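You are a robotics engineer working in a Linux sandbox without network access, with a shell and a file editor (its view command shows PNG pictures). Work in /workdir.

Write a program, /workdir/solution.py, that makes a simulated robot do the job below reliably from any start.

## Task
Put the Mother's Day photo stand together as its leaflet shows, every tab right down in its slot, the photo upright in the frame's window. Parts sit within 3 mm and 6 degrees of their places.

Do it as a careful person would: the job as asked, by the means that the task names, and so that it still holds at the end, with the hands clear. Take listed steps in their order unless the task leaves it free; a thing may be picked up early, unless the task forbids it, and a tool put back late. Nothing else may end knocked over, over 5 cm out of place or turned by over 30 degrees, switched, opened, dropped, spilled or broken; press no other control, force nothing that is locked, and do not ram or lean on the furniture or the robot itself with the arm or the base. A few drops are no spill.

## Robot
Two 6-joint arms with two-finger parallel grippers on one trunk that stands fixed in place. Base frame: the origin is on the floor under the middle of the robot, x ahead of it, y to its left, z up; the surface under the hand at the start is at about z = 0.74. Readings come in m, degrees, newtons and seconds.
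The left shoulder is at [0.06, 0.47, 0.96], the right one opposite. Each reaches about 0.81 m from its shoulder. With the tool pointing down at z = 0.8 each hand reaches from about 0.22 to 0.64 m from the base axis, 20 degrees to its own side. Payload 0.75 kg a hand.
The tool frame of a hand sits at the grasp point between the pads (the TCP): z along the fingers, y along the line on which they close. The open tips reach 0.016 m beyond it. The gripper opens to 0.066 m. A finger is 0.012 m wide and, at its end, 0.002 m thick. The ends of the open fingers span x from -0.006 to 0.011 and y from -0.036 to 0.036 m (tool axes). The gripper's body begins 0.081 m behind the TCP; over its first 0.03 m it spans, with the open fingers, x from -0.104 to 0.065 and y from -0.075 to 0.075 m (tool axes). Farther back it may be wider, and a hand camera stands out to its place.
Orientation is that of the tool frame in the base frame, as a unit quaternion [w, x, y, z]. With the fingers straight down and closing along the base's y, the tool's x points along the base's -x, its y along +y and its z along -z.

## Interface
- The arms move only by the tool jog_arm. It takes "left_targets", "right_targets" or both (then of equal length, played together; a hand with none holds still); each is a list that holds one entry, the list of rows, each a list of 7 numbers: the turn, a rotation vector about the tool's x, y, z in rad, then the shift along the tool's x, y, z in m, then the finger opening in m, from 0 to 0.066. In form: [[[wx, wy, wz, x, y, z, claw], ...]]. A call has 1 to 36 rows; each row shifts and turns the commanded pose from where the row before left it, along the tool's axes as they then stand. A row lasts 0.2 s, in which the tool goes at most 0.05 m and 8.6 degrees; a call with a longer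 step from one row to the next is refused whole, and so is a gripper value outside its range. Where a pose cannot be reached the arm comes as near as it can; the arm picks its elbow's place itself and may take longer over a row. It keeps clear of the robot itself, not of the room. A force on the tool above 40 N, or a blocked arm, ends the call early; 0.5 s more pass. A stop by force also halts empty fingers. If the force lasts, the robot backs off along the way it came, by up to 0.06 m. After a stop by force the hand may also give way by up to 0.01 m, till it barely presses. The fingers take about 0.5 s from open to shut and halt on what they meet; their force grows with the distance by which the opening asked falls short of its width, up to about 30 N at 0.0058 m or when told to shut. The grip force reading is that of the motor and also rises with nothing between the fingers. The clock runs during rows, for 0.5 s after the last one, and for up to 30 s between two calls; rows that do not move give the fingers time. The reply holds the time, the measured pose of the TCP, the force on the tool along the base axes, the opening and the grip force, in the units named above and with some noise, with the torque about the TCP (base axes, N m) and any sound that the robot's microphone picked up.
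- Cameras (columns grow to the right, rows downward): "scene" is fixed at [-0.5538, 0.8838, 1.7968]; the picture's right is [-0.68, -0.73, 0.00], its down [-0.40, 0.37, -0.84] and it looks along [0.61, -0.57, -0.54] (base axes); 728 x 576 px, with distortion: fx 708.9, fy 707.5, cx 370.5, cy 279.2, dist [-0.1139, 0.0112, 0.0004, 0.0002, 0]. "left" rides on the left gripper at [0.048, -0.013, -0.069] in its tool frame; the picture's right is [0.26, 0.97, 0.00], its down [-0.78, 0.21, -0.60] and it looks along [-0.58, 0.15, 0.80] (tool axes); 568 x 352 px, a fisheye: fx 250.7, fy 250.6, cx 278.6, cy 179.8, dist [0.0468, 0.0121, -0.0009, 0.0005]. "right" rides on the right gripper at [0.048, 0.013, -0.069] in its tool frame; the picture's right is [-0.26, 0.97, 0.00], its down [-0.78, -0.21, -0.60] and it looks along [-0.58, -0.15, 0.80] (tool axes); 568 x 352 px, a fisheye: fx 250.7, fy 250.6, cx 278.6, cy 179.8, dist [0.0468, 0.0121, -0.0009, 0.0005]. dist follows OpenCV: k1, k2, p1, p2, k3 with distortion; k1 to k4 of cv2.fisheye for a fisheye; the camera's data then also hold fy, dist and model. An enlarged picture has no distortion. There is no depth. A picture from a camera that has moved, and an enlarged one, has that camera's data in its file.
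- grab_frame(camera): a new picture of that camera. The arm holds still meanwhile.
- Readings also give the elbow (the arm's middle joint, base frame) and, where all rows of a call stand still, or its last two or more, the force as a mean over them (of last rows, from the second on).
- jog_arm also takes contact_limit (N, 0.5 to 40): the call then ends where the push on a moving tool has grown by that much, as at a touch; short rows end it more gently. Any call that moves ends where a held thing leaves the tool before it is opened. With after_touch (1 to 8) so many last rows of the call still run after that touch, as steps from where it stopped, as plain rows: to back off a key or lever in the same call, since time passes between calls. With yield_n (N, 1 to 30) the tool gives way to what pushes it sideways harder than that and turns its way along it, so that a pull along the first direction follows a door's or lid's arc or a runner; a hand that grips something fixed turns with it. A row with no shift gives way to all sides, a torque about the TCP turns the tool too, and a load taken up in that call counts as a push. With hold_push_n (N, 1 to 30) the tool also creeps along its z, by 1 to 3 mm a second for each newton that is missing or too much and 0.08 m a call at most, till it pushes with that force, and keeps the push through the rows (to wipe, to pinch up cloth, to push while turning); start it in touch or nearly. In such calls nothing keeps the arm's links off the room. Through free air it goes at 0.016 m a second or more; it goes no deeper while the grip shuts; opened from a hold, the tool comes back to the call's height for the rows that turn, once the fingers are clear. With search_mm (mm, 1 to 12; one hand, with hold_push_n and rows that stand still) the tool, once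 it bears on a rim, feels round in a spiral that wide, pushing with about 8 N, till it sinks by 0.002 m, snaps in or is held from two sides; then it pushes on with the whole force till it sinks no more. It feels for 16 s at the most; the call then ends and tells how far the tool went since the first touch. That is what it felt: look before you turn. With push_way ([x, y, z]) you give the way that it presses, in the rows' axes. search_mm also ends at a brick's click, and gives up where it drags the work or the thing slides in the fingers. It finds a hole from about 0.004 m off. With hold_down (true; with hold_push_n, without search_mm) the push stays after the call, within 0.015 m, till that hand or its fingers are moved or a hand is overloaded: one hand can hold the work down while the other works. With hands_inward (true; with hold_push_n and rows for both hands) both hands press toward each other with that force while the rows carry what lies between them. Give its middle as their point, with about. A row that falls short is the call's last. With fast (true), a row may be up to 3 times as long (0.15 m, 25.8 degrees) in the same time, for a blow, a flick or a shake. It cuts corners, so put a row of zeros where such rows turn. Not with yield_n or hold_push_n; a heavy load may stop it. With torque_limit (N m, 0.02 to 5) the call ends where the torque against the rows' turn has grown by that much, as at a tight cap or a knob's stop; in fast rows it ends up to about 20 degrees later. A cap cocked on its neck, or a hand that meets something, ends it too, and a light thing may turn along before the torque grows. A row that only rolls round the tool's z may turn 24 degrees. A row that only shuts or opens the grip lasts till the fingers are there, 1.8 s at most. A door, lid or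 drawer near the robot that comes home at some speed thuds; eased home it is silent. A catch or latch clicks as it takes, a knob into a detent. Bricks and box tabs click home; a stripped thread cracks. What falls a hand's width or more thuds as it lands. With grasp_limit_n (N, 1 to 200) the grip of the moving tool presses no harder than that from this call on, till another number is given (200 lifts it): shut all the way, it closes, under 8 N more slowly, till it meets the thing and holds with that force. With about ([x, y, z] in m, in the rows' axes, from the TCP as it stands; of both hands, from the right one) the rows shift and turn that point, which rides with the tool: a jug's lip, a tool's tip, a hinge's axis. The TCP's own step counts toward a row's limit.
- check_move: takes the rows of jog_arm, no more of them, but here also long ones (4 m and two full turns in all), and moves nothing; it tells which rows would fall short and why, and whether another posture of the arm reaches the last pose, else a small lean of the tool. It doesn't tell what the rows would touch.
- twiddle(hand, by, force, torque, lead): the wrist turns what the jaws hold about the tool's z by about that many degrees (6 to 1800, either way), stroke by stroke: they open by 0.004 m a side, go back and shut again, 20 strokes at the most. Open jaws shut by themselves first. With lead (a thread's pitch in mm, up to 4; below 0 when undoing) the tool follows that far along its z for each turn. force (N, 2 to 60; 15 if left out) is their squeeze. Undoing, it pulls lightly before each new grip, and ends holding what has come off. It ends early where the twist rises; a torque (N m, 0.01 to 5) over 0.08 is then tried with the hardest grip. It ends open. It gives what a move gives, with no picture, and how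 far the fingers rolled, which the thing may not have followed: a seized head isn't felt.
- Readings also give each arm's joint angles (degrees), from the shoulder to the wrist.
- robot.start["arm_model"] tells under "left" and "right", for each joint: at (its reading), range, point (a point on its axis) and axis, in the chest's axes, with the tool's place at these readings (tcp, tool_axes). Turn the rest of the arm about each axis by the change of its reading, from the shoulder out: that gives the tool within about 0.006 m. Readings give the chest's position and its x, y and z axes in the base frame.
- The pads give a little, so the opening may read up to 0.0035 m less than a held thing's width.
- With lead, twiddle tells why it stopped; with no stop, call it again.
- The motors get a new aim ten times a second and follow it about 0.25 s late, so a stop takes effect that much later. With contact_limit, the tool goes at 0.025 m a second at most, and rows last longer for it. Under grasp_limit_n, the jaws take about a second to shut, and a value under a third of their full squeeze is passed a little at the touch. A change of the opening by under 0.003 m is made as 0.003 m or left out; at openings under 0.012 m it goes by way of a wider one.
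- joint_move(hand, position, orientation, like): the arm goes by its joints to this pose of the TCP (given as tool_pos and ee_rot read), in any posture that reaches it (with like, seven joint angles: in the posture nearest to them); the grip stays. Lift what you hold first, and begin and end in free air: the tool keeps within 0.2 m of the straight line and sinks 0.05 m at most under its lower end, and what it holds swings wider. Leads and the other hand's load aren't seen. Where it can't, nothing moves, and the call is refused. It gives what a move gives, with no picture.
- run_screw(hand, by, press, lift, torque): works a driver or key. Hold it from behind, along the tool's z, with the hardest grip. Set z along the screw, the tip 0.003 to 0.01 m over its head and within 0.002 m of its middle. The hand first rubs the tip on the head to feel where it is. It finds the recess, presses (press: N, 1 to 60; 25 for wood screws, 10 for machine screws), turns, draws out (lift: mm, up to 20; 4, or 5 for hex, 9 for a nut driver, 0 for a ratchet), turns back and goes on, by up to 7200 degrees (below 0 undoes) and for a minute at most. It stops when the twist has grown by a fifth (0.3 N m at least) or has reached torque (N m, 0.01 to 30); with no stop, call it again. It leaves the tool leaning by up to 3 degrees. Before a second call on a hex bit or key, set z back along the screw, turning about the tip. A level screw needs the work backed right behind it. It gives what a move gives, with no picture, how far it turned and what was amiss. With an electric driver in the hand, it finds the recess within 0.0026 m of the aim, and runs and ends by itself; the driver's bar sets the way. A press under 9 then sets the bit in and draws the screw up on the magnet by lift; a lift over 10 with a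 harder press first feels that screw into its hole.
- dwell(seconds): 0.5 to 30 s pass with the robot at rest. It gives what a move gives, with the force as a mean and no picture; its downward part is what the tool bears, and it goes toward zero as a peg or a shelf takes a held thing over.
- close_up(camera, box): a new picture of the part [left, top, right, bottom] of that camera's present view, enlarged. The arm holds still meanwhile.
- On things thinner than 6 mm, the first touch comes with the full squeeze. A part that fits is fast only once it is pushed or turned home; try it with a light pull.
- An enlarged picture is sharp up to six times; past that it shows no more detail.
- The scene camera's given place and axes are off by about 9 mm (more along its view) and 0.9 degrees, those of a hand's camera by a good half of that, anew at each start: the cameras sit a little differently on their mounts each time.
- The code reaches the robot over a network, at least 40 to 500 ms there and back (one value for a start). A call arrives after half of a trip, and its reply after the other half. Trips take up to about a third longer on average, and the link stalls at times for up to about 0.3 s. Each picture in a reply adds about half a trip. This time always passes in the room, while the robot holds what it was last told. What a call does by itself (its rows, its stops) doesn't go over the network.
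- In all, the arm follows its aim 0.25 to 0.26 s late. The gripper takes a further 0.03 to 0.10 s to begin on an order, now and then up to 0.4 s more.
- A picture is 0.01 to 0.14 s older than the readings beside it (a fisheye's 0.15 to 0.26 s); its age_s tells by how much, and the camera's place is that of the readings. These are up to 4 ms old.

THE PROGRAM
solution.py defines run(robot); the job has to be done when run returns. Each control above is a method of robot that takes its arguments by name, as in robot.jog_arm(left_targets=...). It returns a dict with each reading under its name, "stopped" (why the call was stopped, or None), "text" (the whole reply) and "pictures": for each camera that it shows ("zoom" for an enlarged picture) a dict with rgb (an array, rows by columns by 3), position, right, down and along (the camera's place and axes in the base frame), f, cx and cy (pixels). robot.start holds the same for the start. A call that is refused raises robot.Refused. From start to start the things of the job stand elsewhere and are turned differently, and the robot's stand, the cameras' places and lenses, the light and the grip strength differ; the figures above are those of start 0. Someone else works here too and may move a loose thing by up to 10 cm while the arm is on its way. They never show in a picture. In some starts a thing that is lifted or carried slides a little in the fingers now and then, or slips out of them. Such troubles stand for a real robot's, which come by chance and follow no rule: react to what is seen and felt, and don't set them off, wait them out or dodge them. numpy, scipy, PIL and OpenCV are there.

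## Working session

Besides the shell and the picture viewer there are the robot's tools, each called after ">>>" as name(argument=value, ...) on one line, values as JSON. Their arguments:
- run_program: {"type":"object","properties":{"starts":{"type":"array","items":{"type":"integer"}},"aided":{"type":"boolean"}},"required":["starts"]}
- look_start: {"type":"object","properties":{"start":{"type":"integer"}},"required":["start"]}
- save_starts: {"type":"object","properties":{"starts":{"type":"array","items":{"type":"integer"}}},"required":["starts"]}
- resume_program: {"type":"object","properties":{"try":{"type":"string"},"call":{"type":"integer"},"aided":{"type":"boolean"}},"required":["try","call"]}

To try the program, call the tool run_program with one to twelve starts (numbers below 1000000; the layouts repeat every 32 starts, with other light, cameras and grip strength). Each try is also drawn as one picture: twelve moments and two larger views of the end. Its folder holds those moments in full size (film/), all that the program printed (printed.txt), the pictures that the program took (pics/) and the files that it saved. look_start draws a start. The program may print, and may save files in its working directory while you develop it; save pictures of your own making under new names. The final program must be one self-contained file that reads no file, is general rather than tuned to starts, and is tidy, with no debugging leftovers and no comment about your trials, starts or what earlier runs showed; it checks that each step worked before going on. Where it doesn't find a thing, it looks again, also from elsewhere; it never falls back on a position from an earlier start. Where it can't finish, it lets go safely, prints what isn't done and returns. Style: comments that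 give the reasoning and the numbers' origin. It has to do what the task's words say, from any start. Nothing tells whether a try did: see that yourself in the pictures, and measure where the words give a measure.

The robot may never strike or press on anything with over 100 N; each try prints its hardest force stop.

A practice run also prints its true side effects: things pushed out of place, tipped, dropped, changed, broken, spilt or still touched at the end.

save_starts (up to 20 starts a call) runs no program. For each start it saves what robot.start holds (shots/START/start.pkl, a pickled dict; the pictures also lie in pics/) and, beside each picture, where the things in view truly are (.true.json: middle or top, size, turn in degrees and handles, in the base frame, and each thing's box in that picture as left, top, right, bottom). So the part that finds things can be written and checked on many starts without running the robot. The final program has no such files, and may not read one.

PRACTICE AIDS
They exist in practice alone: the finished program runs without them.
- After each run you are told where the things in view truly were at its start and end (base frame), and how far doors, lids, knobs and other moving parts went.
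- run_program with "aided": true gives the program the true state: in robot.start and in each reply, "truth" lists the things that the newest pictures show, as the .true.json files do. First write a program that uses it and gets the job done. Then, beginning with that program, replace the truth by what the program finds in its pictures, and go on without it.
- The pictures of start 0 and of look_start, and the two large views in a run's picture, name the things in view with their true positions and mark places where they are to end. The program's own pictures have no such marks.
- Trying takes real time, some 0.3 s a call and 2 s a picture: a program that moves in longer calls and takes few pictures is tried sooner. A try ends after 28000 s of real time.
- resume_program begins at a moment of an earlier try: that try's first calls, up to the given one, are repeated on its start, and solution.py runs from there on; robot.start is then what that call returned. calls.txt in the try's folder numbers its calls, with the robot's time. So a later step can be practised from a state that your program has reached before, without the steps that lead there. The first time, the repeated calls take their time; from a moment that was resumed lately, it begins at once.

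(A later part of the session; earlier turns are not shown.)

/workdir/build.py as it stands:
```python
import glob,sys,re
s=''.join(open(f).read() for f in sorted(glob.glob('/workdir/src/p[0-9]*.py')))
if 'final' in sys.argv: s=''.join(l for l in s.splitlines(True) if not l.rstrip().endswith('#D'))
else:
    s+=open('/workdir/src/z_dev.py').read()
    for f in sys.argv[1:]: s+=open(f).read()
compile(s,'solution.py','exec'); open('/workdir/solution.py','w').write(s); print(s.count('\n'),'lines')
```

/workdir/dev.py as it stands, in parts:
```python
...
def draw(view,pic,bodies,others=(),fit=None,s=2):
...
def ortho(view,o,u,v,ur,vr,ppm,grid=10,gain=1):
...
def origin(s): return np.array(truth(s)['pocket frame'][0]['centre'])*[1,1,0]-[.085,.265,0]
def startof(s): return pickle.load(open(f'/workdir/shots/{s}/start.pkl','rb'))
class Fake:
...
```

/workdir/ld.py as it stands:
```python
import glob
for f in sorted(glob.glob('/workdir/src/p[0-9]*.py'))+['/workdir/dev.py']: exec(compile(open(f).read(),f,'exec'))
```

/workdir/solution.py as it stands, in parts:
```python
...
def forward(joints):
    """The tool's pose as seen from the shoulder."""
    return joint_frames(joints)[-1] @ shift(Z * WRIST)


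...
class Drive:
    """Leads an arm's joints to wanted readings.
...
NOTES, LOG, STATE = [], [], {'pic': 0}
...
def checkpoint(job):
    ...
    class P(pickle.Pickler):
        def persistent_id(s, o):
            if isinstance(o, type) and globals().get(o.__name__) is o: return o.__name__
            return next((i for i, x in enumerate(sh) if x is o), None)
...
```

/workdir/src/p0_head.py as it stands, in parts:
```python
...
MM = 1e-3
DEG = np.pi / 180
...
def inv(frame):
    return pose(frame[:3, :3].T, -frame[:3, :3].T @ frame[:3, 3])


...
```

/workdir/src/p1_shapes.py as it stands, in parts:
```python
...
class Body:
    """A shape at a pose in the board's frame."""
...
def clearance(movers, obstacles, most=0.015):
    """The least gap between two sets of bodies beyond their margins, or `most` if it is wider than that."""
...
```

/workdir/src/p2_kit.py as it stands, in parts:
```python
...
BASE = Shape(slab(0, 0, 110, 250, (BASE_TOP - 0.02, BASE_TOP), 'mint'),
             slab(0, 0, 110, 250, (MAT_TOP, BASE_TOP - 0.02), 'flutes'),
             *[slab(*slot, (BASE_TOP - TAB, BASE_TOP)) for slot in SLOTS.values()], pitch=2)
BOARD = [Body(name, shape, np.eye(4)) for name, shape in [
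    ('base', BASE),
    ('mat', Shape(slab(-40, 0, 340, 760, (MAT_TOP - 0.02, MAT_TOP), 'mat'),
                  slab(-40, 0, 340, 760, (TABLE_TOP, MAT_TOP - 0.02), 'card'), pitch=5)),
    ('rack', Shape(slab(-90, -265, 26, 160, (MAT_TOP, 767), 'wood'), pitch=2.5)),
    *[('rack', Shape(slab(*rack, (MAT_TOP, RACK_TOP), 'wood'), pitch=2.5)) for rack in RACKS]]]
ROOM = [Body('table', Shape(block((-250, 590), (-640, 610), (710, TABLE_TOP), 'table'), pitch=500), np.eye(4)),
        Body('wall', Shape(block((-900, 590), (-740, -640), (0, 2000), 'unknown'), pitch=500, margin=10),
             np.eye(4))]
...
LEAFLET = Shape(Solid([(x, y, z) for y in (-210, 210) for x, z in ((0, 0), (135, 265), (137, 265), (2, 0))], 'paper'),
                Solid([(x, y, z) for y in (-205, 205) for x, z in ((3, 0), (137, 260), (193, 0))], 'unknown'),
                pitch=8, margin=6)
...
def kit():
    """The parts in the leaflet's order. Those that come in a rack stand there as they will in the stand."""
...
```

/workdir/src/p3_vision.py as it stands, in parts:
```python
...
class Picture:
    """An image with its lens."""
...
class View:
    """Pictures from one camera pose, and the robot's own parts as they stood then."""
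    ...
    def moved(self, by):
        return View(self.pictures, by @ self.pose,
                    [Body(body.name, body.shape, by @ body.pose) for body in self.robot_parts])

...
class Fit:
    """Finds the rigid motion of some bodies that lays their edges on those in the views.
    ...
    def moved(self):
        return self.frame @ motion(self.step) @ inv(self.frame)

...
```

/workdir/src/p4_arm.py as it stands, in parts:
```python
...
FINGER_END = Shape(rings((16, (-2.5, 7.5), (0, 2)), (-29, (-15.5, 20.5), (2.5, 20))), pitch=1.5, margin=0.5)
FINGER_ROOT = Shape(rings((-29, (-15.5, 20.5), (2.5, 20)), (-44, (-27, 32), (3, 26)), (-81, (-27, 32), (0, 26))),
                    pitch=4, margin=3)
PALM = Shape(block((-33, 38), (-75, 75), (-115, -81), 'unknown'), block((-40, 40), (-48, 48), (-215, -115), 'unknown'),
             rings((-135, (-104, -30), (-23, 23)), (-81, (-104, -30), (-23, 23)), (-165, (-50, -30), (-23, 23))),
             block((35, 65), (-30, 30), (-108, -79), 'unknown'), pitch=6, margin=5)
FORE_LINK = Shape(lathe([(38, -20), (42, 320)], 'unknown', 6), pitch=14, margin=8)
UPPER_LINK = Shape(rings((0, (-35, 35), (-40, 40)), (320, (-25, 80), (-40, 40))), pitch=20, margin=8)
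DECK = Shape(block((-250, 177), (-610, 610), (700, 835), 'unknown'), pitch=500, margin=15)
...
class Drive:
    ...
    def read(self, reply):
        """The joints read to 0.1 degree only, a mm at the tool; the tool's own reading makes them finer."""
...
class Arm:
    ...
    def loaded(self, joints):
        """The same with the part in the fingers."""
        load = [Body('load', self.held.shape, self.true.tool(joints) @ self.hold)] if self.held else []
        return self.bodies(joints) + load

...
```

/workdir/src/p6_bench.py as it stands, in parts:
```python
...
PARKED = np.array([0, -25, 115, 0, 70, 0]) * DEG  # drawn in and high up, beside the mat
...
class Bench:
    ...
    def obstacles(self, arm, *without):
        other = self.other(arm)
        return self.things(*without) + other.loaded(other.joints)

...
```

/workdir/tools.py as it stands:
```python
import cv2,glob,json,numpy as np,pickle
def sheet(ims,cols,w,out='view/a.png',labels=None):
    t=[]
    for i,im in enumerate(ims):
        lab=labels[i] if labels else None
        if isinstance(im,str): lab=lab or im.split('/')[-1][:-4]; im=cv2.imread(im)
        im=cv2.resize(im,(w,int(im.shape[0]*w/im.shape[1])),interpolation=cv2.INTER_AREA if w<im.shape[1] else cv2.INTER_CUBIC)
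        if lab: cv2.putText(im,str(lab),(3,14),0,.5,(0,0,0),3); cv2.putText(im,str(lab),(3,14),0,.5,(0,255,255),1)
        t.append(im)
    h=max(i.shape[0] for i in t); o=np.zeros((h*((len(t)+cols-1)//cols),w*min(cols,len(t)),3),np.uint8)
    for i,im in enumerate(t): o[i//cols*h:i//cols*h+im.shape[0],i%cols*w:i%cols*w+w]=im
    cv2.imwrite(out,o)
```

View /workdir/runs/013_start0/film.png

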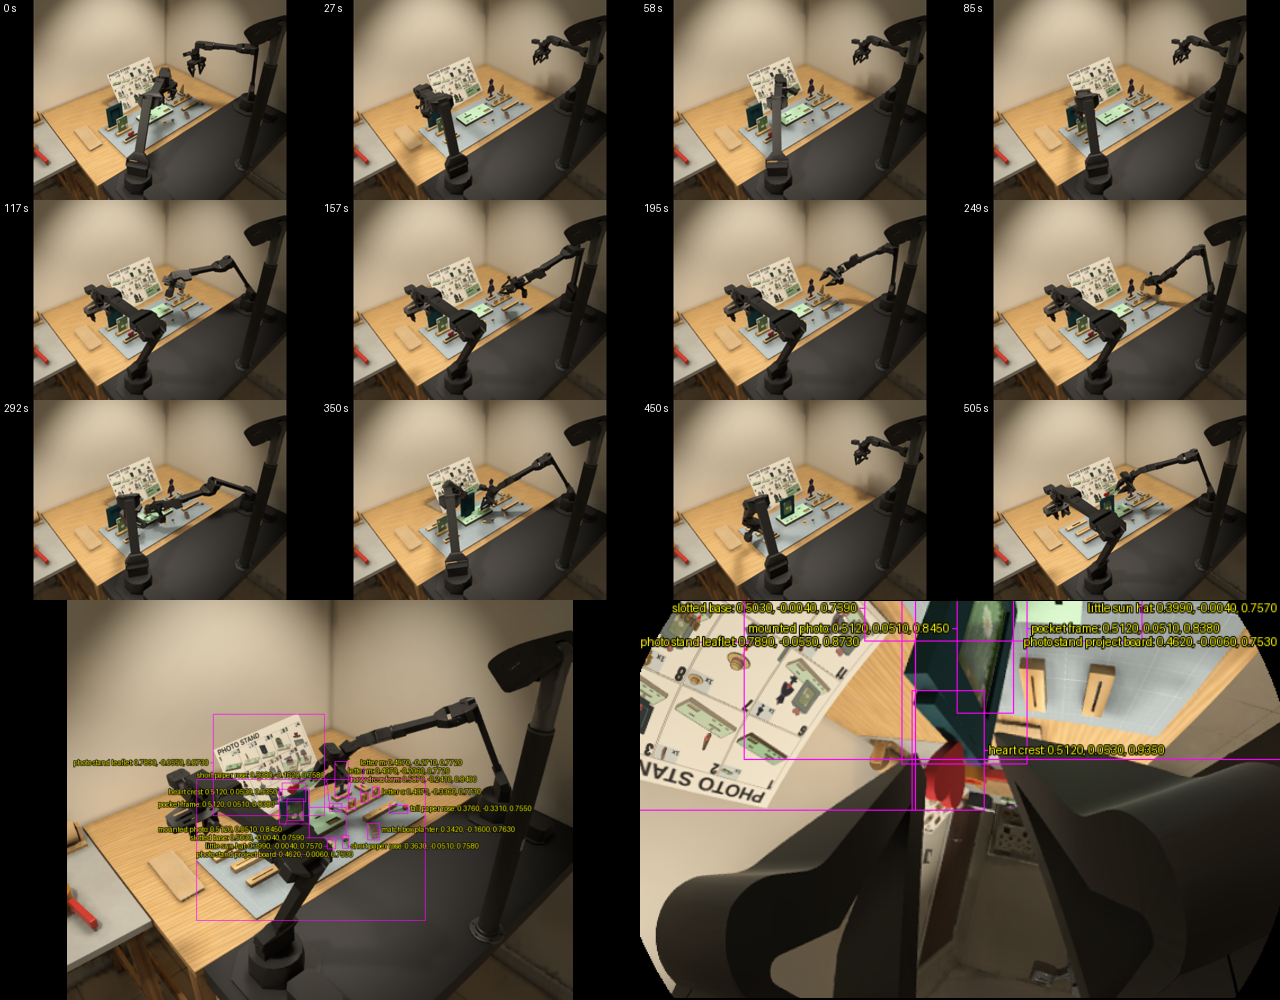

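```bash
cd /workdir
ls runs/013_start0/pics/*.png | xargs -n1 basename | tr '\n' ' '; head -5 runs/013_start0/calls.txt; cat >> dev.py <<'E'
SHAPES=[b.shape for b in BOARD+ROOM+kit()]+[LEAFLET,DECK,FINGER_END,FINGER_ROOT,PALM,FORE_LINK,UPPER_LINK]
UNITS=np.r_[[DEG]*3,[MM]*3]
class Run:
    def __init__(s,n):
        s.dir=glob.glob(f'/workdir/runs/{n:03d}_*')[0]; s.log,s.fits=pickle.load(open(s.dir+'/log.pkl','rb'))
    def pic(s,i,tint=None):
        f=glob.glob(f'{s.dir}/p{i}.png')+glob.glob(f'{s.dir}/pics/{i:03d}_*.png')
        if not f: return None
        d=dict(list(s.log[i-1][2]['pictures'].values())[0]); d['rgb']=cv2.imread(f[0])[...,::-1]; p=Picture(d); p.id=i
        if tint is not None: p.tint=tint
        return p
    def args(s,k):
        f=s.fits[k]; B=lambda l:[Body(n,SHAPES[i],T) for n,i,T in l]
        views=[View([p for p in (s.pic(*x) for x in ps) if p],T,B(rp)) for ps,T,rp in f['views']]
        return views,B(f['targets']),B(f['others']),f['frame'],f['prior']
    def fit(s,k): return Fit(*s.args(k),*s.fits[k]['a'],**s.fits[k]['k'])
    def show(s,k,zoom=False):
        f=s.fit(k); print(k,round(f.share,2),f.count,f.step/UNITS)
        return [draw(v,p,None,fit=f) for v in f.views for p in v.pictures if not(zoom and p.model)]
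E
cat > v.py <<'E'
exec(open('ld.py').read())
import sys
r=Run(int(sys.argv[1])); ims=[]
for a in sys.argv[2:]:
    ims+=[r.pic(int(a[1:])).rgb[...,::-1].astype(np.uint8)] if a[0]=='p' else r.show(int(a.rstrip('z')),a[-1]=='z')
c=int(os.environ.get('C',min(len(ims),3))); sheet(ims,c,int(os.environ.get('W',1700))//c)
E
python3 v.py 13 38z 66z 86z 110z
```

```text
000_left.png 000_right.png 000_scene.png 001_left.png 002_right.png 008_left.png 011_left.png 015_left.png 019_left.png 024_left.png 027_left.png 031_left.png 037_left.png 044_right.png 050_right.png 056_right.png 060_right.png 064_right.png 068_right.png 072_right.png 076_right.png 081_right.png 082_zoom.png 094_left.png 095_zoom.png 096_right.png 097_zoom.png 101_zoom.png 102_right.png 103_zoom.png 105_zoom.png 106_right.png 107_zoom.png 110_zoom.png 111_right.png 112_zoom.png 114_zoom.png 115_right.png 116_zoom.png 120_zoom.png 121_right.png 122_zoom.png 129_left.png 130_zoom.png 141_right.png 142_zoom.png 143_left.png 144_zoom.png 147_zoom.png 148_left.png 149_zoom.png 151_zoom.png 152_left.png 153_zoom.png 156_zoom.png 157_left.png 158_zoom.png 164_left.png 165_zoom.png 174_right.png 175_zoom.png 176_left.png 177_zoom.png 180_zoom.png 181_left.png 182_zoom.png 185_zoom.png 186_left.png 187_zoom.png 190_zoom.png 191_left.png 192_zoom.png 197_left.png 198_zoom.png 207_right.png 208_zoom.png 209_left.png 210_zoom.png 213_zoom.png 214_left.png 215_zoom.png 217_zoom.png 218_left.png 219_zoom.png 222_zoom.png 223_left.png 224_zoom.png 1 1.1 s grab_frame
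2 1.5 s grab_frame
3 7.4 s jog_arm
4 15.3 s jog_arm
5 19.1 s jog_arm
38 0.0 1 [0. 0. 0. 0. 0. 0.]Traceback (most recent call last):
  File "/workdir/v.py", line 5, in <module>
    ims+=[r.pic(int(a[1:])).rgb[...,::-1].astype(np.uint8)] if a[0]=='p' else r.show(int(a.rstrip('z')),a[-1]=='z')
                                                                              ~~~~~~^^^^^^^^^^^^^^^^^^^^^^^^^^^^^^^
  File "/workdir/dev.py", line 94, in show
    return [draw(v,p,None,fit=f) for v in f.views for p in v.pictures if not(zoom and p.model)]
            ~~~~^^^^^^^^^^^^^^^^
  File "/workdir/dev.py", line 22, in draw
    for p,h in zip(e.start+fit.slopes(e)[0][:,None]*e.across,e.hit): cv2.circle(im,tuple(((p+.5)*s*16-8).astype(int).tolist()),12*s,(255,80,0) if h else (0,0,255),-1,cv2.LINE_AA,4)
                                                             ^^^^^
AttributeError: 'Edges' object has no attribute 'hit'
```

View /workdir/view/a.png

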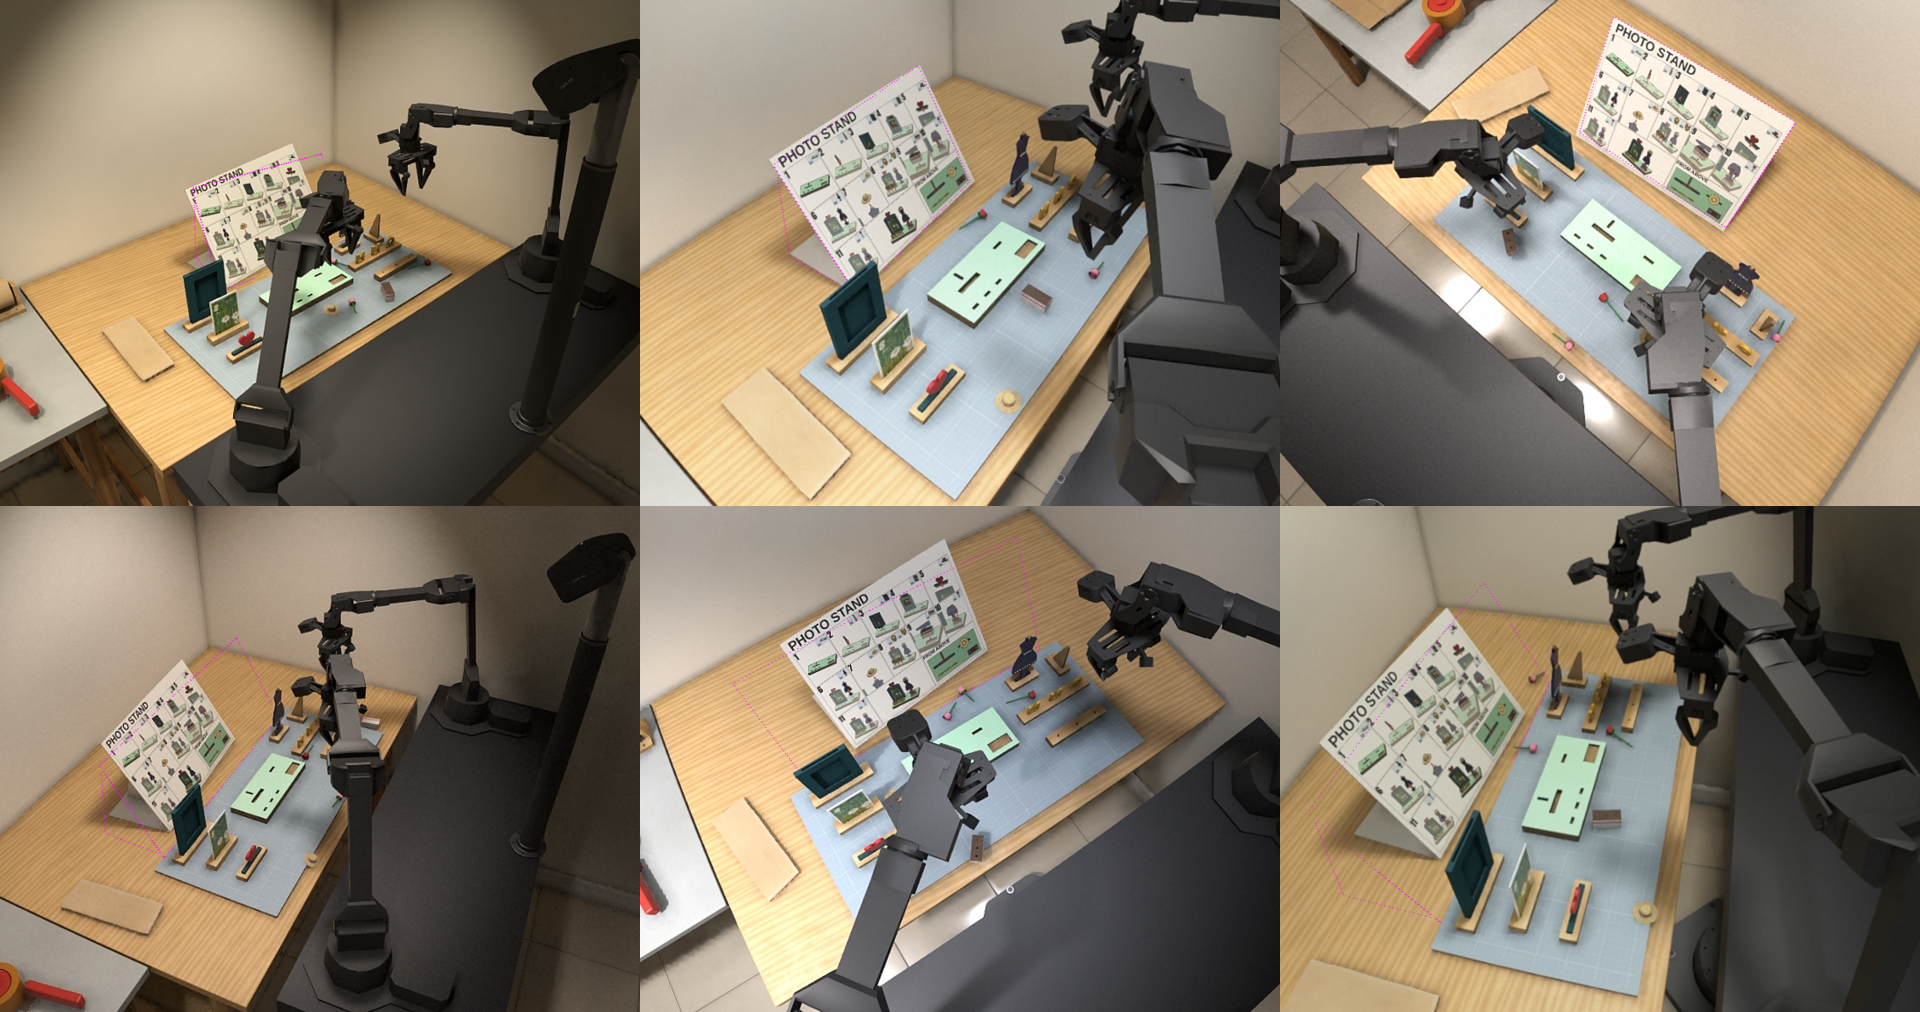

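```bash
cd /workdir && python3 - <<'E'
s=open('dev.py').read()
s=s.replace("""        f=glob.glob(f'{s.dir}/p{i}.png')+glob.glob(f'{s.dir}/pics/{i:03d}_*.png')
""","""        fs=[f for f in sorted(glob.glob(s.dir+'/pics/*.png'),key=lambda f:int(f.split('/')[-1].split('_')[0]))]
        ids=[k+1 for k,l in enumerate(s.log) if l[2]['pictures']]; f=[fs[len(fs)-len(ids)+ids.index(i)]] if i in ids else []
""")
open('dev.py','w').write(s)
E
C=4 W=2000 python3 v.py 13 38z 66z 86z 110z
```

```text
38 0.81 224 [ 0.14 -0.1  -0.7  -0.67 -0.64 -0.03]
66 0.96 334 [ 0.1  -0.24  0.24 -0.1  -0.68 -0.91]
86 0.8 295 [ 0.09 -0.16  0.21 -0.13 -0.52  0.06]
110 0.7 411 [-0.27 -1.   -0.23  0.25 -0.58 -0.33]
```

View /workdir/view/a.png

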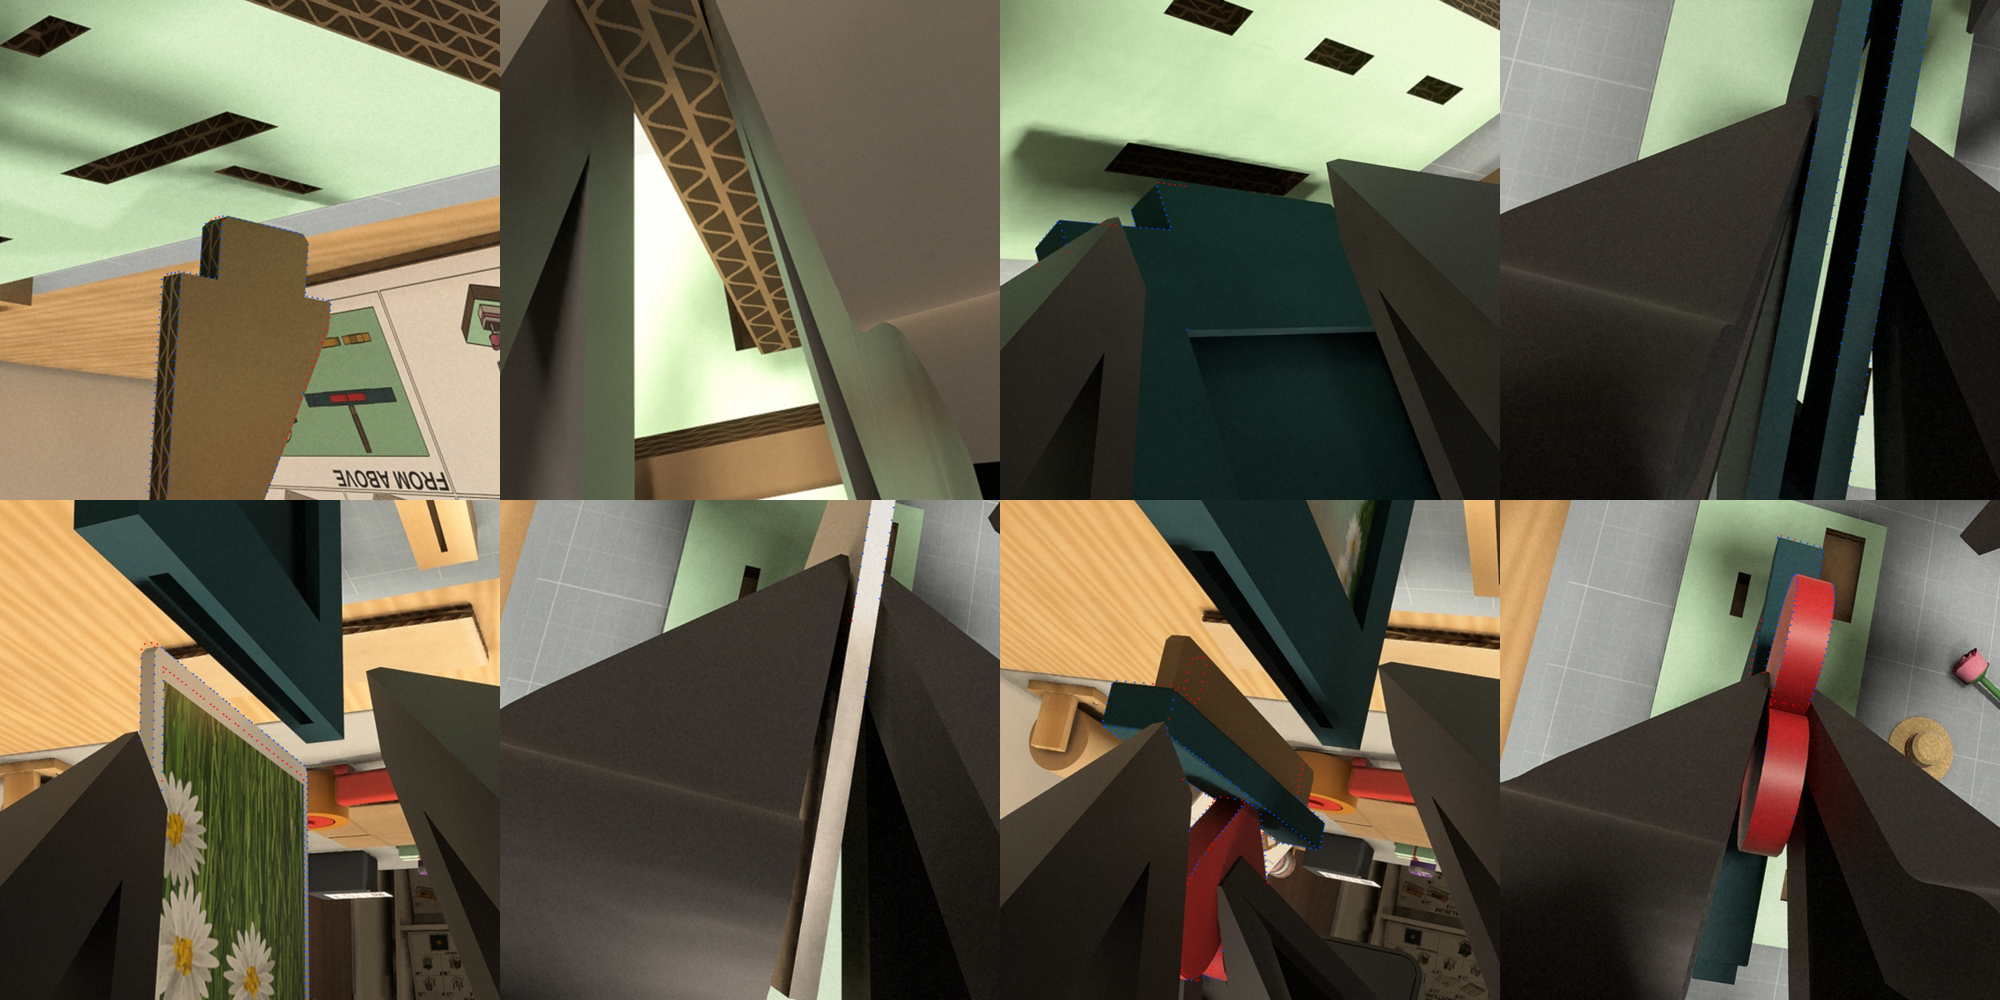

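```bash
cd /workdir && cat >> dev.py <<'E'
def loadstate(fn,robot=None):
    sh=[robot]+SHAPES+BOARD+ROOM+[p.kind for p in kit()]
    class U(pickle.Unpickler):
        def persistent_load(s,i): return globals()[i] if isinstance(i,str) else sh[i]
    return U(open(fn,'rb')).load()
def worst(bodies,obst): return sorted((round(clearance([b],[o],.05)*1000,1),b.name,o.name) for b in bodies for o in obst)[:3]
def partortho(r,k,vi,o,u,v,ur,vr,ppm,grid=5,gain=1.5):
    f=r.fit(k); w=f.views[vi].moved(inv(f.moved@f.targets[0].pose)); return ortho(w,o,u,v,ur,vr,ppm,grid,gain)
E
cat > a.py <<'E'
exec(open('ld.py').read())
j=loadstate('runs/013_start0/state189.pkl'); L,R=j.arms; L.drive.joints=PARKED
print(R.joints/DEG, worst(R.loaded(R.joints),j.obstacles(R)))
for up,fold in ((8,0),(12,12),(25,20)):
    for t in (.25,.5,1): print(up,t,worst(R.loaded(R.joints+np.array([0,-up,fold,0,0,0])*DEG*t),j.obstacles(R)))
r=Run(13)
sheet([partortho(r,38,0,(0,3.35,0),X,Z,(-25,25),(-5,45),12),partortho(r,66,0,(-5.25,0,0),Y,Z,(-60,-10),(-5,45),12),partortho(r,86,0,(-1.2,0,0),Y,Z,(-45,-20),(-5,20),24),partortho(r,86,0,(0,-40,0),X,Z,(-10,10),(-5,15),30,1),partortho(r,110,0,(-1.5,0,0),Y,Z,(-50,50),(-25,75),6),partortho(r,110,0,(0,-40,0),X,Z,(-10,10),(-5,15),30,1)],3,600)
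E
python3 a.py
```

```text
[ 45.34  27.19  83.7   24.1   22.41 -68.  ] [(np.float64(25.6), 'finger', 'heart crest'), (np.float64(32.3), 'finger', 'heart crest'), (np.float64(33.4), 'finger', 'frame')]
8 0.25 [(np.float64(33.9), 'finger', 'heart crest'), (np.float64(41.2), 'finger', 'heart crest'), (50.0, 'finger', 'base')]
8 0.5 [(np.float64(46.9), 'finger', 'heart crest'), (50.0, 'finger', 'base'), (50.0, 'finger', 'base')]
8 1 [(50.0, 'finger', 'base'), (50.0, 'finger', 'base'), (50.0, 'finger', 'base')]
12 0.25 [(np.float64(35.2), 'finger', 'heart crest'), (np.float64(43.5), 'finger', 'heart crest'), (np.float64(46.4), 'finger', 'frame')]
12 0.5 [(np.float64(44.7), 'finger', 'heart crest'), (50.0, 'finger', 'base'), (50.0, 'finger', 'base')]
12 1 [(50.0, 'finger', 'base'), (50.0, 'finger', 'base'), (50.0, 'finger', 'base')]
25 0.25 [(50.0, 'finger', 'base'), (50.0, 'finger', 'base'), (50.0, 'finger', 'base')]
25 0.5 [(50.0, 'finger', 'base'), (50.0, 'finger', 'base'), (50.0, 'finger', 'base')]
25 1 [(50.0, 'finger', 'base'), (50.0, 'finger', 'base'), (50.0, 'finger', 'base')]
```

View /workdir/view/a.png

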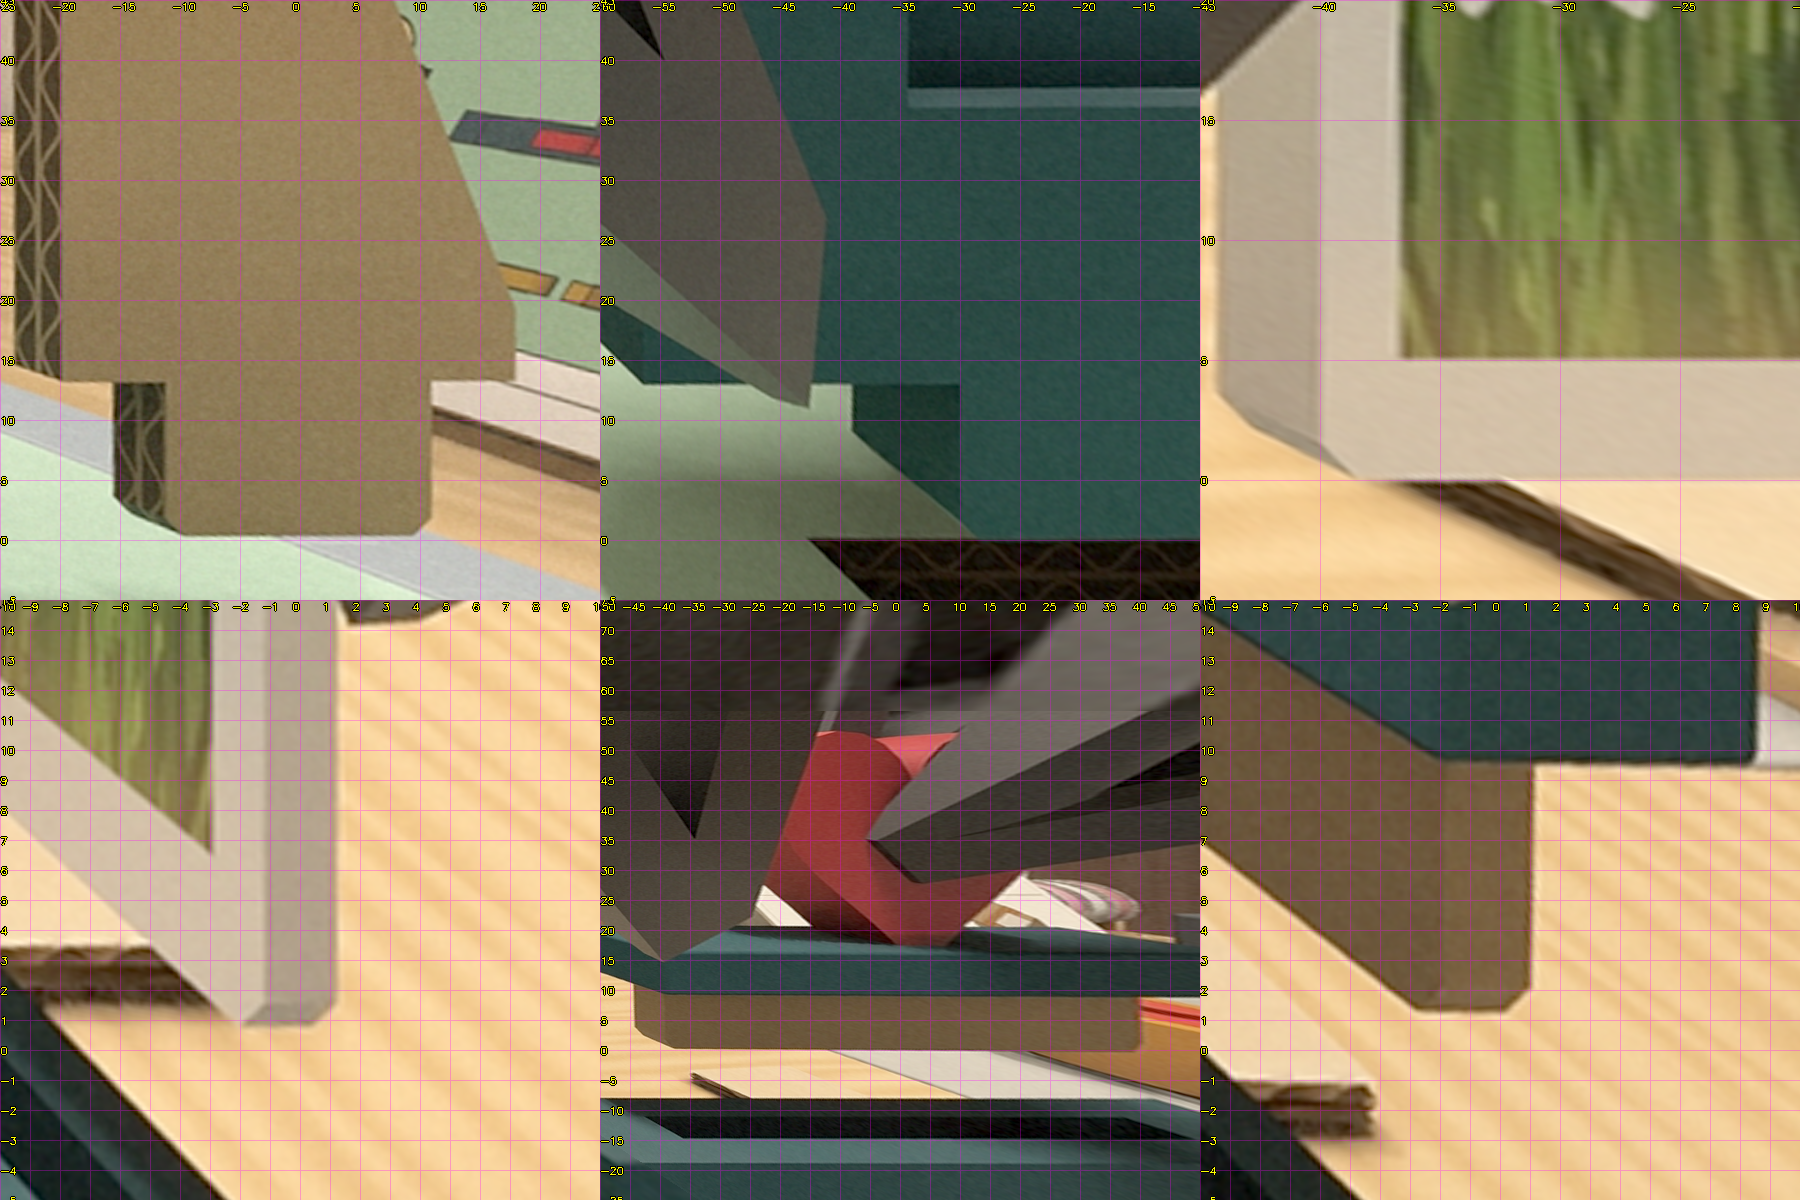

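```bash
cd /workdir && cat > replay.py <<'E'
"""replay(run number, hook source): reruns that run's own solution on its logged replies"""
import glob,pickle,cv2,os,sys,re,json
def replay(n,hook=''):
    d=glob.glob(f'/workdir/runs/{n:03d}_*')[0]; log=pickle.load(open(d+'/log.pkl','rb'))[0]
    fs=sorted(glob.glob(d+'/pics/*.png'),key=lambda f:int(f.split('/')[-1].split('_')[0])); fs=fs[len(fs)-sum(bool(l[2]['pictures']) for l in log):]
    class R:
        Refused=KeyError
        start=pickle.load(open(d+'/start.pkl' if os.path.exists(d+'/start.pkl') else f"/workdir/shots/{d.split('start')[-1]}/start.pkl",'rb'))
        def __getattr__(s,name):
            def f(**k):
                l=log.pop(0); assert l[0]==name,(l[0],name); o=l[2]
                for v in o['pictures'].values(): v['rgb']=cv2.imread(fs.pop(0))[...,::-1]
                return o
            return f
    os.makedirs('/tmp/rp',exist_ok=True); os.chdir('/tmp/rp'); g={'__name__':'sol'}
    exec(compile(open(d+'/solution.py').read()+'\n'+hook,d+'/solution.py','exec'),g); g['run'](R()); os.chdir('/workdir'); return g
E
cat > a.py <<'E'
from replay import *
g=replay(13,'''
_f=Drive.follow
def f(s,path,free=True,**k):
    q0=s.joints; _f(s,path,free,**k); print(len(LOG),s.side[0],len(path),'F' if free else 'c',((path[-1]-q0)/DEG).round(1),s.ways.astype(int),(s.joints-path[-1])/DEG,((forward(s.joints)-forward(path[-1]))[:3,3]/MM).round(1),*([s.lags/DEG] if len(LOG)%10==0 else []))
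Drive.follow=f
_r=route
def route(arm,goal,ob):
    r=_r(arm,goal,ob)
    if not r: print(arm.joints/DEG,goal/DEG,sorted((round(clearance([b],[o],.05)*1000,1),b.name,o.name) for b in arm.loaded(goal) for o in ob)[:3])
    return r
''')
E
OMP_NUM_THREADS=1 python3 a.py | sed 's/  */ /g;s/\[ /[/g;s/ \]/]/g;s/\b0\././g'
```

```text
3 r 23 F [-33.2 -29.4 26.6 .1 -18.1 -33.1] [-1 -1 1 0 -1 -1] [-.67 -.21 -.41 .82 . -.9] [.9 -.8 3.7]
5 l 32 F [-21.8 -8.7 35.9 64.6 -30.1 202.5] [-1 -1 1 1 -1 1] [-.19 -.98 -.35 .2 .12 -.2] [-1. -2. 11.7]
7 l 33 F [66.5 -14. 8.7 -76.9 4.8 -23.8] [1 -1 0 -1 0 -1] [.32 .12 -.25 -.18 .11 .27] [1.5 1.6 .5]
10 l 23 F [-6.7 7.4 8.9 -53.9 -1. -159.8] [-1 1 1 -1 0 -1] [-.04 -.27 -.24 .17 -.04 -.13] [.9 -.3 2.8] [.16 1.43 .59 .13 .24 .36 1.36 .44]
13 l 39 F [-26.5 -16.8 26.5 160.6 -41.3 64.2] [0 1 0 0 0 0] [-.09 -.36 -.22 .35 .18 -.67] [1. -1.4 4.8]
16 l 40 F [5. 44. -85.6 -94.6 79.6 83.6] [0 1 -1 -1 1 1] [.02 .59 -1.69 -.07 .59 .19] [2.4 -2.1 2.4]
18 l 26 F [-17.3 -21.4 30.9 19.1 -38.3 -146.9] [-1 -1 1 1 -1 -1] [-.11 -.03 .01 .09 -.17 -.16] [-.3 -1. .4]
21 l 37 F [71.7 -19.3 47.5 -64.7 11.8 -9.7] [1 -1 1 -1 1 0] [.19 .17 .08 -.27 .32 .19] [-.6 .1 -.]
25 l 60 F [-86. 39. -62.2 96.7 -22.3 207.6] [0 1 -1 0 0 0] [-. .52 -.69 .04 .3 -.11] [.8 -.8 -1.4]
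28 l 53 F [71.9 -75.5 61.2 -51.2 11.7 -160.3] [1 -1 1 -1 0 -1] [.31 .09 .21 -.39 .11 .5] [-.9 .3 -2.]
30 r 48 F [68. 72.9 -59.1 -52.4 20.7 -65.6] [1 1 -1 -1 1 -1] [. .4 -1.31 -.05 .43 -.32] [1.1 2.4 2.8] [.21 1.4 .46 .12 .23 .3 1.67 .46]
34 r 70 F [-62.9 -.6 4.9 90.5 1.5 172.7] [0 1 -1 0 0 0] [-.24 -.21 .01 -.35 -.3 -.09] [1.7 -2.8 .7]
38 r 58 F [62.2 -50.3 69.7 -124.1 -74. -218.6] [1 -1 1 -1 -1 -1] [.32 .25 -.16 -1.12 .11 .75] [-1.1 2.4 .2]
41 r 53 F [-64. 52.6 -80.3 136.5 79.1 140.4] [-1 1 -1 1 1 1] [-.16 -.11 .08 -.38 -.02 .02] [.3 -2.3 -.4]
44 r 41 F [67.4 -10.1 4.7 -70. -4.9 110.3] [0 1 0 0 0 0] [-.09 .56 -.57 -.12 .46 .11] [1.2 -.2 -2.]
47 r 58 F [-72.3 -52.7 103.4 151.6 -65.9 -120.8] [-1 -1 1 1 -1 -1] [.27 -.02 .07 .49 -.32 -.] [-.5 .3 -.7]
50 r 30 F [15.9 5.2 -38. -140.3 45. -84.3] [1 0 -1 -1 1 -1] [.1 -.42 .29 -.03 -.08 .01] [-1.3 .1 .7] [.11 1.46 .49 .13 .21 .2 1.54 .43]
53 r 50 F [61.7 71.5 -85.4 -46.5 1.8 -91.3] [1 1 -1 -1 0 -1] [-.1 .89 -1.6 .11 .5 -.46] [1.5 .6 -.7]
57 r 54 F [-51.1 -45.6 93.2 -82.6 -47.7 128.2] [0 1 0 0 0 0] [.05 -.23 .12 .87 .06 -.34] [-.6 -1.1 .9]
60 r 5 F [.2 4.5 -.2 -4.2 3.2 5.2] [1 1 -1 -1 1 1] [-.02 -.1 .23 -.59 .17 .7] [-.6 .1 .4] [.11 1.49 .45 .12 .2 .17 1.63 .38]
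61 r 4 F [-. 2.7 -.3 -2. 1.7 2.3] [0 1 -1 -1 1 1] [-.01 -.09 .34 .18 .08 .16] [-1.7 -1.3 -.9]
63 r 11 F [. -6.8 -.1 7.9 -5. -9.2] [0 -1 -1 1 -1 -1] [-.02 .17 .03 .03 -.02 .28] [-.4 -.3 -1.7]
65 r 47 F [39.1 42.8 -84.9 70.3 32.2 -63.] [1 1 -1 1 1 -1] [-.14 .2 .2 -.46 -.06 .64] [1.6 -1.6 -2.4]
66 r 4 F [.1 1.3 .4 -.6 -.9 1.4] [1 1 1 -1 -1 1] [-.1 .23 .12 -.13 .19 .07] [.9 -2.1 -3.2]
68 l 38 F [-30.3 49.5 9.1 -123.9 -41.4 156.5] [-1 1 0 -1 -1 1] [.25 -.12 -.06 -.05 .2 .09] [1.8 .8 1.8]
73 r 3 F [-. .1 .6 -.3 -1.4 .5] [0 1 1 -1 -1 1] [.01 .46 -.32 .11 .17 -.07] [-.1 -.4 -3.6]
74 r 4 c [-. .5 .4 -.6 -.6 1.1] [0 1 1 -1 -1 1] [.06 -.21 -.35 -.06 .34 -.4] [.2 .6 5.]
78 r 4 F [. -.6 -2. 2.4 1.6 -2.1] [0 -1 -1 1 1 -1] [.03 -.5 .34 -.03 -.02 .34] [-.3 .1 3.8]
82 r 6 F [-. 1. .1 -.3 -.6 1.2] [0 1 0 -1 -1 1] [-. .36 -.19 .09 .36 -.22] [-.1 -1.3 -3.3]
83 r 4 c [-. .6 .3 -.6 -.8 1.3] [0 1 1 -1 -1 1] [-.08 -.07 -.01 -.17 .02 -.05] [1. -.5 1.3]
87 r 4 c [-. 1.2 -.2 -.3 -.5 1.2] [0 1 -1 -1 -1 1] [-.08 -.34 .25 -.23 -.09 .06] [1. -.4 3.]
92 r 11 F [. -3.6 -.6 2.1 2. -4.2] [0 -1 -1 1 1 -1] [-.04 -.58 .57 -.23 -.48 .24] [.3 .6 3.7]
97 r 54 F [-63.4 -87.3 75.7 64.5 12. 92.3] [-1 -1 1 1 0 1] [-.37 .2 -.11 .32 -.2 -.4] [1.4 -.9 -.1]
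100 l 48 F [21.7 16.3 -63.4 83.3 49.5 -247.] [1 1 -1 1 1 -1] [.19 .12 -.11 .17 .28 .01] [. 2.1 -.9] [.15 1.49 .37 .14 .18 .3 1.53 .43]
103 l 4 F [-.1 1.1 2.9 -1.2 -3. 3.3] [-1 1 1 -1 -1 1] [.1 -.21 .29 .04 -.09 .52] [-.3 1.2 .4]
104 l 4 F [-.1 1.2 .8 -.5 -1.4 1.1] [-1 1 1 -1 -1 1] [.09 -.13 .29 .02 -.25 .49] [.1 1.1 -.4]
106 l 11 F [-. -2.4 -3.4 1.2 4. -4.4] [0 -1 -1 1 1 -1] [.02 -.33 .42 .12 -.28 .13] [-.4 .7 .7]
107 l 26 F [-25.5 -4.8 7.2 1.2 -19.1 -17.4] [0 1 -1 0 0 0] [.24 -.1 .17 .44 .03 .12] [1.5 3.1 -.9]
108 l 6 F [.6 3.9 -3.4 -.9 .2 1.1] [1 1 -1 -1 1 1] [.15 .16 -.39 .35 .31 -.05] [1.6 1.3 -.]
110 r 36 F [48.1 60.4 -24.1 25.9 -55. -26.] [1 1 -1 1 -1 -1] [-.18 .06 .14 .17 .07 -.52] [.5 -1.8 -1.5] [.16 1.34 .34 .14 .27 .17 1.8 .33]
115 l 5 F [.3 1.4 -1.1 -.7 .2 .7] [1 1 -1 -1 1 1] [.11 .07 -.2 .22 .14 -.06] [1.1 1. .1]
116 l 6 c [-.1 .6 1. -.9 -1.2 1.3] [0 1 1 -1 -1 1] [.07 .03 -.23 .28 .16 -.31] [.9 .7 .5]
120 l 4 c [-.2 .8 .3 -.2 -.7 .9] [-1 1 1 -1 -1 1] [.2 -.26 .26 -.49 -.31 .04] [1.5 .7 2.2] [.14 1.5 .41 .18 .18 .19 1.49 .4]
125 l 11 F [-. -2.4 -3.6 2.6 4.2 -5.] [0 -1 -1 1 1 -1] [.02 -.09 .03 -.02 -.01 .15] [.1 .1 .8]
130 r 36 F [-47.5 -60.7 24. -26.4 55.1 26.9] [-1 -1 1 -1 1 1] [-.28 .03 .27 .11 -.04 -.2] [-.7 -1.1 -1.9] [.15 1.34 .32 .14 .26 .17 1.81 .36]
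132 l 25 F [25. -10. 32.6 -15.9 5.5 39.5] [0 1 0 0 0 0] [.08 -.16 .01 .07 -.06 .34] [.5 .8 1.]
135 l 5 F [-.1 2.9 .8 -1.5 -1.7 3.1] [0 1 1 -1 -1 1] [.09 -.18 .24 -.26 -.04 .53] [-.2 .3 .9]
136 l 4 F [-.1 1.9 .1 -.6 -.9 1.5] [-1 1 0 -1 -1 1] [.1 -.1 .01 -.1 .15 .22] [.2 .4 1.2]
138 l 11 F [-. -4.5 -1.1 2.3 2.7 -5.4] [0 -1 -1 1 1 -1] [.16 .02 .02 .06 -.11 .14] [.7 1.5 -.5]
139 l 25 F [-23.7 5.9 -42.5 12. 3. -46.8] [0 1 0 0 0 0] [.28 -.09 -.25 .1 .05 .14] [2.3 2.3 2.2]
140 l 6 F [-.3 -. 3.9 -1.2 -2.4 2.7] [-1 1 1 -1 -1 1] [.15 .38 -.64 .16 .33 -.1] [1.9 .7 -.4] [.16 1.51 .44 .16 .23 .16 1.48 .39]
141 r 34 F [42.2 52.3 -34.7 31.7 -36.8 -64.6] [1 1 -1 1 -1 -1] [.02 -.17 .08 -.85 .09 .61] [.1 -1.3 .3]
146 l 4 F [. -.4 2.2 -.9 -1.1 1.9] [0 -1 1 -1 -1 1] [-.02 -.2 .24 .28 -.2 -.18] [. .6 .1]
147 l 6 c [. .4 1.4 -.9 -1. 1.7] [0 1 1 -1 -1 1] [.02 .12 -.29 .52 .14 -.2] [.9 .8 -.6]
151 l 30 c [.2 4.2 10. -7.1 -8.1 13.] [0 1 1 -1 -1 1] [.08 -.3 .31 -.03 . .06] [-.3 1.1 1.3]
156 l 11 F [-. -2.4 -3.5 3. 3.4 -5.8] [0 -1 -1 1 1 -1] [.27 -.18 .05 .05 .11 .38] [1.4 2.3 1.4]
160 r 33 F [-41.9 -52.2 34.4 -31. 36.8 64.2] [-1 -1 1 -1 1 1] [-.29 .25 .1 .21 -.23 -.2] [.9 -.8 -1.7] [.15 1.36 .34 .2 .27 .19 1.81 .43]
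162 l 28 F [18.5 -12.6 51.6 -10. -9.4 45.3] [0 1 0 0 0 0] [.33 -.48 -.13 .38 .32 .04] [1.6 1.9 3.6]
165 l 5 F [-.4 4.3 .1 -2.9 -2.2 4.2] [-1 1 0 -1 -1 1] [.26 -.29 -.14 -.07 .19 .33] [2.3 .8 2.8]
166 l 5 F [-.2 2.7 -. -1.7 -1.1 2.4] [-1 1 -1 -1 -1 1] [.09 -.18 .02 .05 .04 -.02] [.5 .5 1.1]
168 l 11 F [-. -6.3 .1 4.8 2.6 -7.4] [0 -1 -1 1 1 -1] [.25 .2 -.31 .32 .41 -.1] [.8 1.2 -.1]
169 l 29 F [-21.2 13.5 -59.1 21. 13.4 -56.2] [0 1 -1 0 0 0] [.24 .06 -.08 .13 .37 .06] [.9 2.4 -.7]
170 l 5 F [-.2 .5 2.6 -1.2 -2.6 2.2] [-1 1 1 -1 -1 1] [.15 -.09 .08 .37 -.13 -.04] [1.7 2. -.1] [.19 1.54 .4 .19 .18 .19 1.55 .37]
171 r 34 F [45.7 51.8 -31.4 24.2 -47.5 -68.] [1 1 -1 1 -1 -1] [-.12 .1 -.03 -.32 .15 .19] [.9 -1.2 -1.4]
176 l 5 F [-. .6 .3 -.5 -.1 -.1] [0 1 1 -1 0 -1] [.12 .3 .23 .1 .43 -.07] [-1.2 2. -5.1]
177 l 3 c [-.1 .1 .9 -.7 -1.6 1.3] [-1 1 1 -1 -1 1] [.09 .3 -.19 .07 .21 .08] [.5 .7 -2.2]
181 l 3 c [-.1 -.3 1.7 -.3 -1.8 1.7] [-1 -1 1 -1 -1 1] [.07 -.24 -.11 .02 .02 -.05] [.9 .3 3.1]
186 l 11 F [-. -1.5 -5. 2.4 4.8 -5.] [0 -1 -1 1 1 -1] [.22 .07 -.48 .28 .28 .04] [2.3 1.8 1.6]
191 l 39 F [32. -63. 57.6 36.7 4.7 111.3] [1 -1 1 1 0 1] [.76 .39 -.2 -.53 .21 .6] [.7 2.2 -1.]
[45.36 27.19 83.69 24.1 22.39 -68.] [10.06 43.47 68.55 44.7 66.42 80.86] [(np.float64(5.5), 'finger', 'dress form'), (np.float64(8.2), 'finger', 'dress form'), (np.float64(8.3), 'finger', 'dress form')]
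y", line 1486, in run
 job.mount(part)
 ~~~~~~~~~^^^^^^
 File "/workdir/runs/013_start0/solution.py", line 1475, in mount
 self.pick(part, leg)
 ~~~~~~~~~^^^^^^^^^^^
 File "/workdir/runs/013_start0/solution.py", line 1398, in pick
 self.go_to(arm, shift(Z * .04) @ tool)
 ~~~~~~~~~~^^^^^^^^^^^^^^^^^^^^^^^^^^^^^
 File "/workdir/runs/013_start0/solution.py", line 1302, in go_to
 raise Trouble(f'the {arm.side} arm has no free way')
sol.Trouble: the right arm has no free way

192 calls 14 s, cpu 15 True /tmp/rp
```

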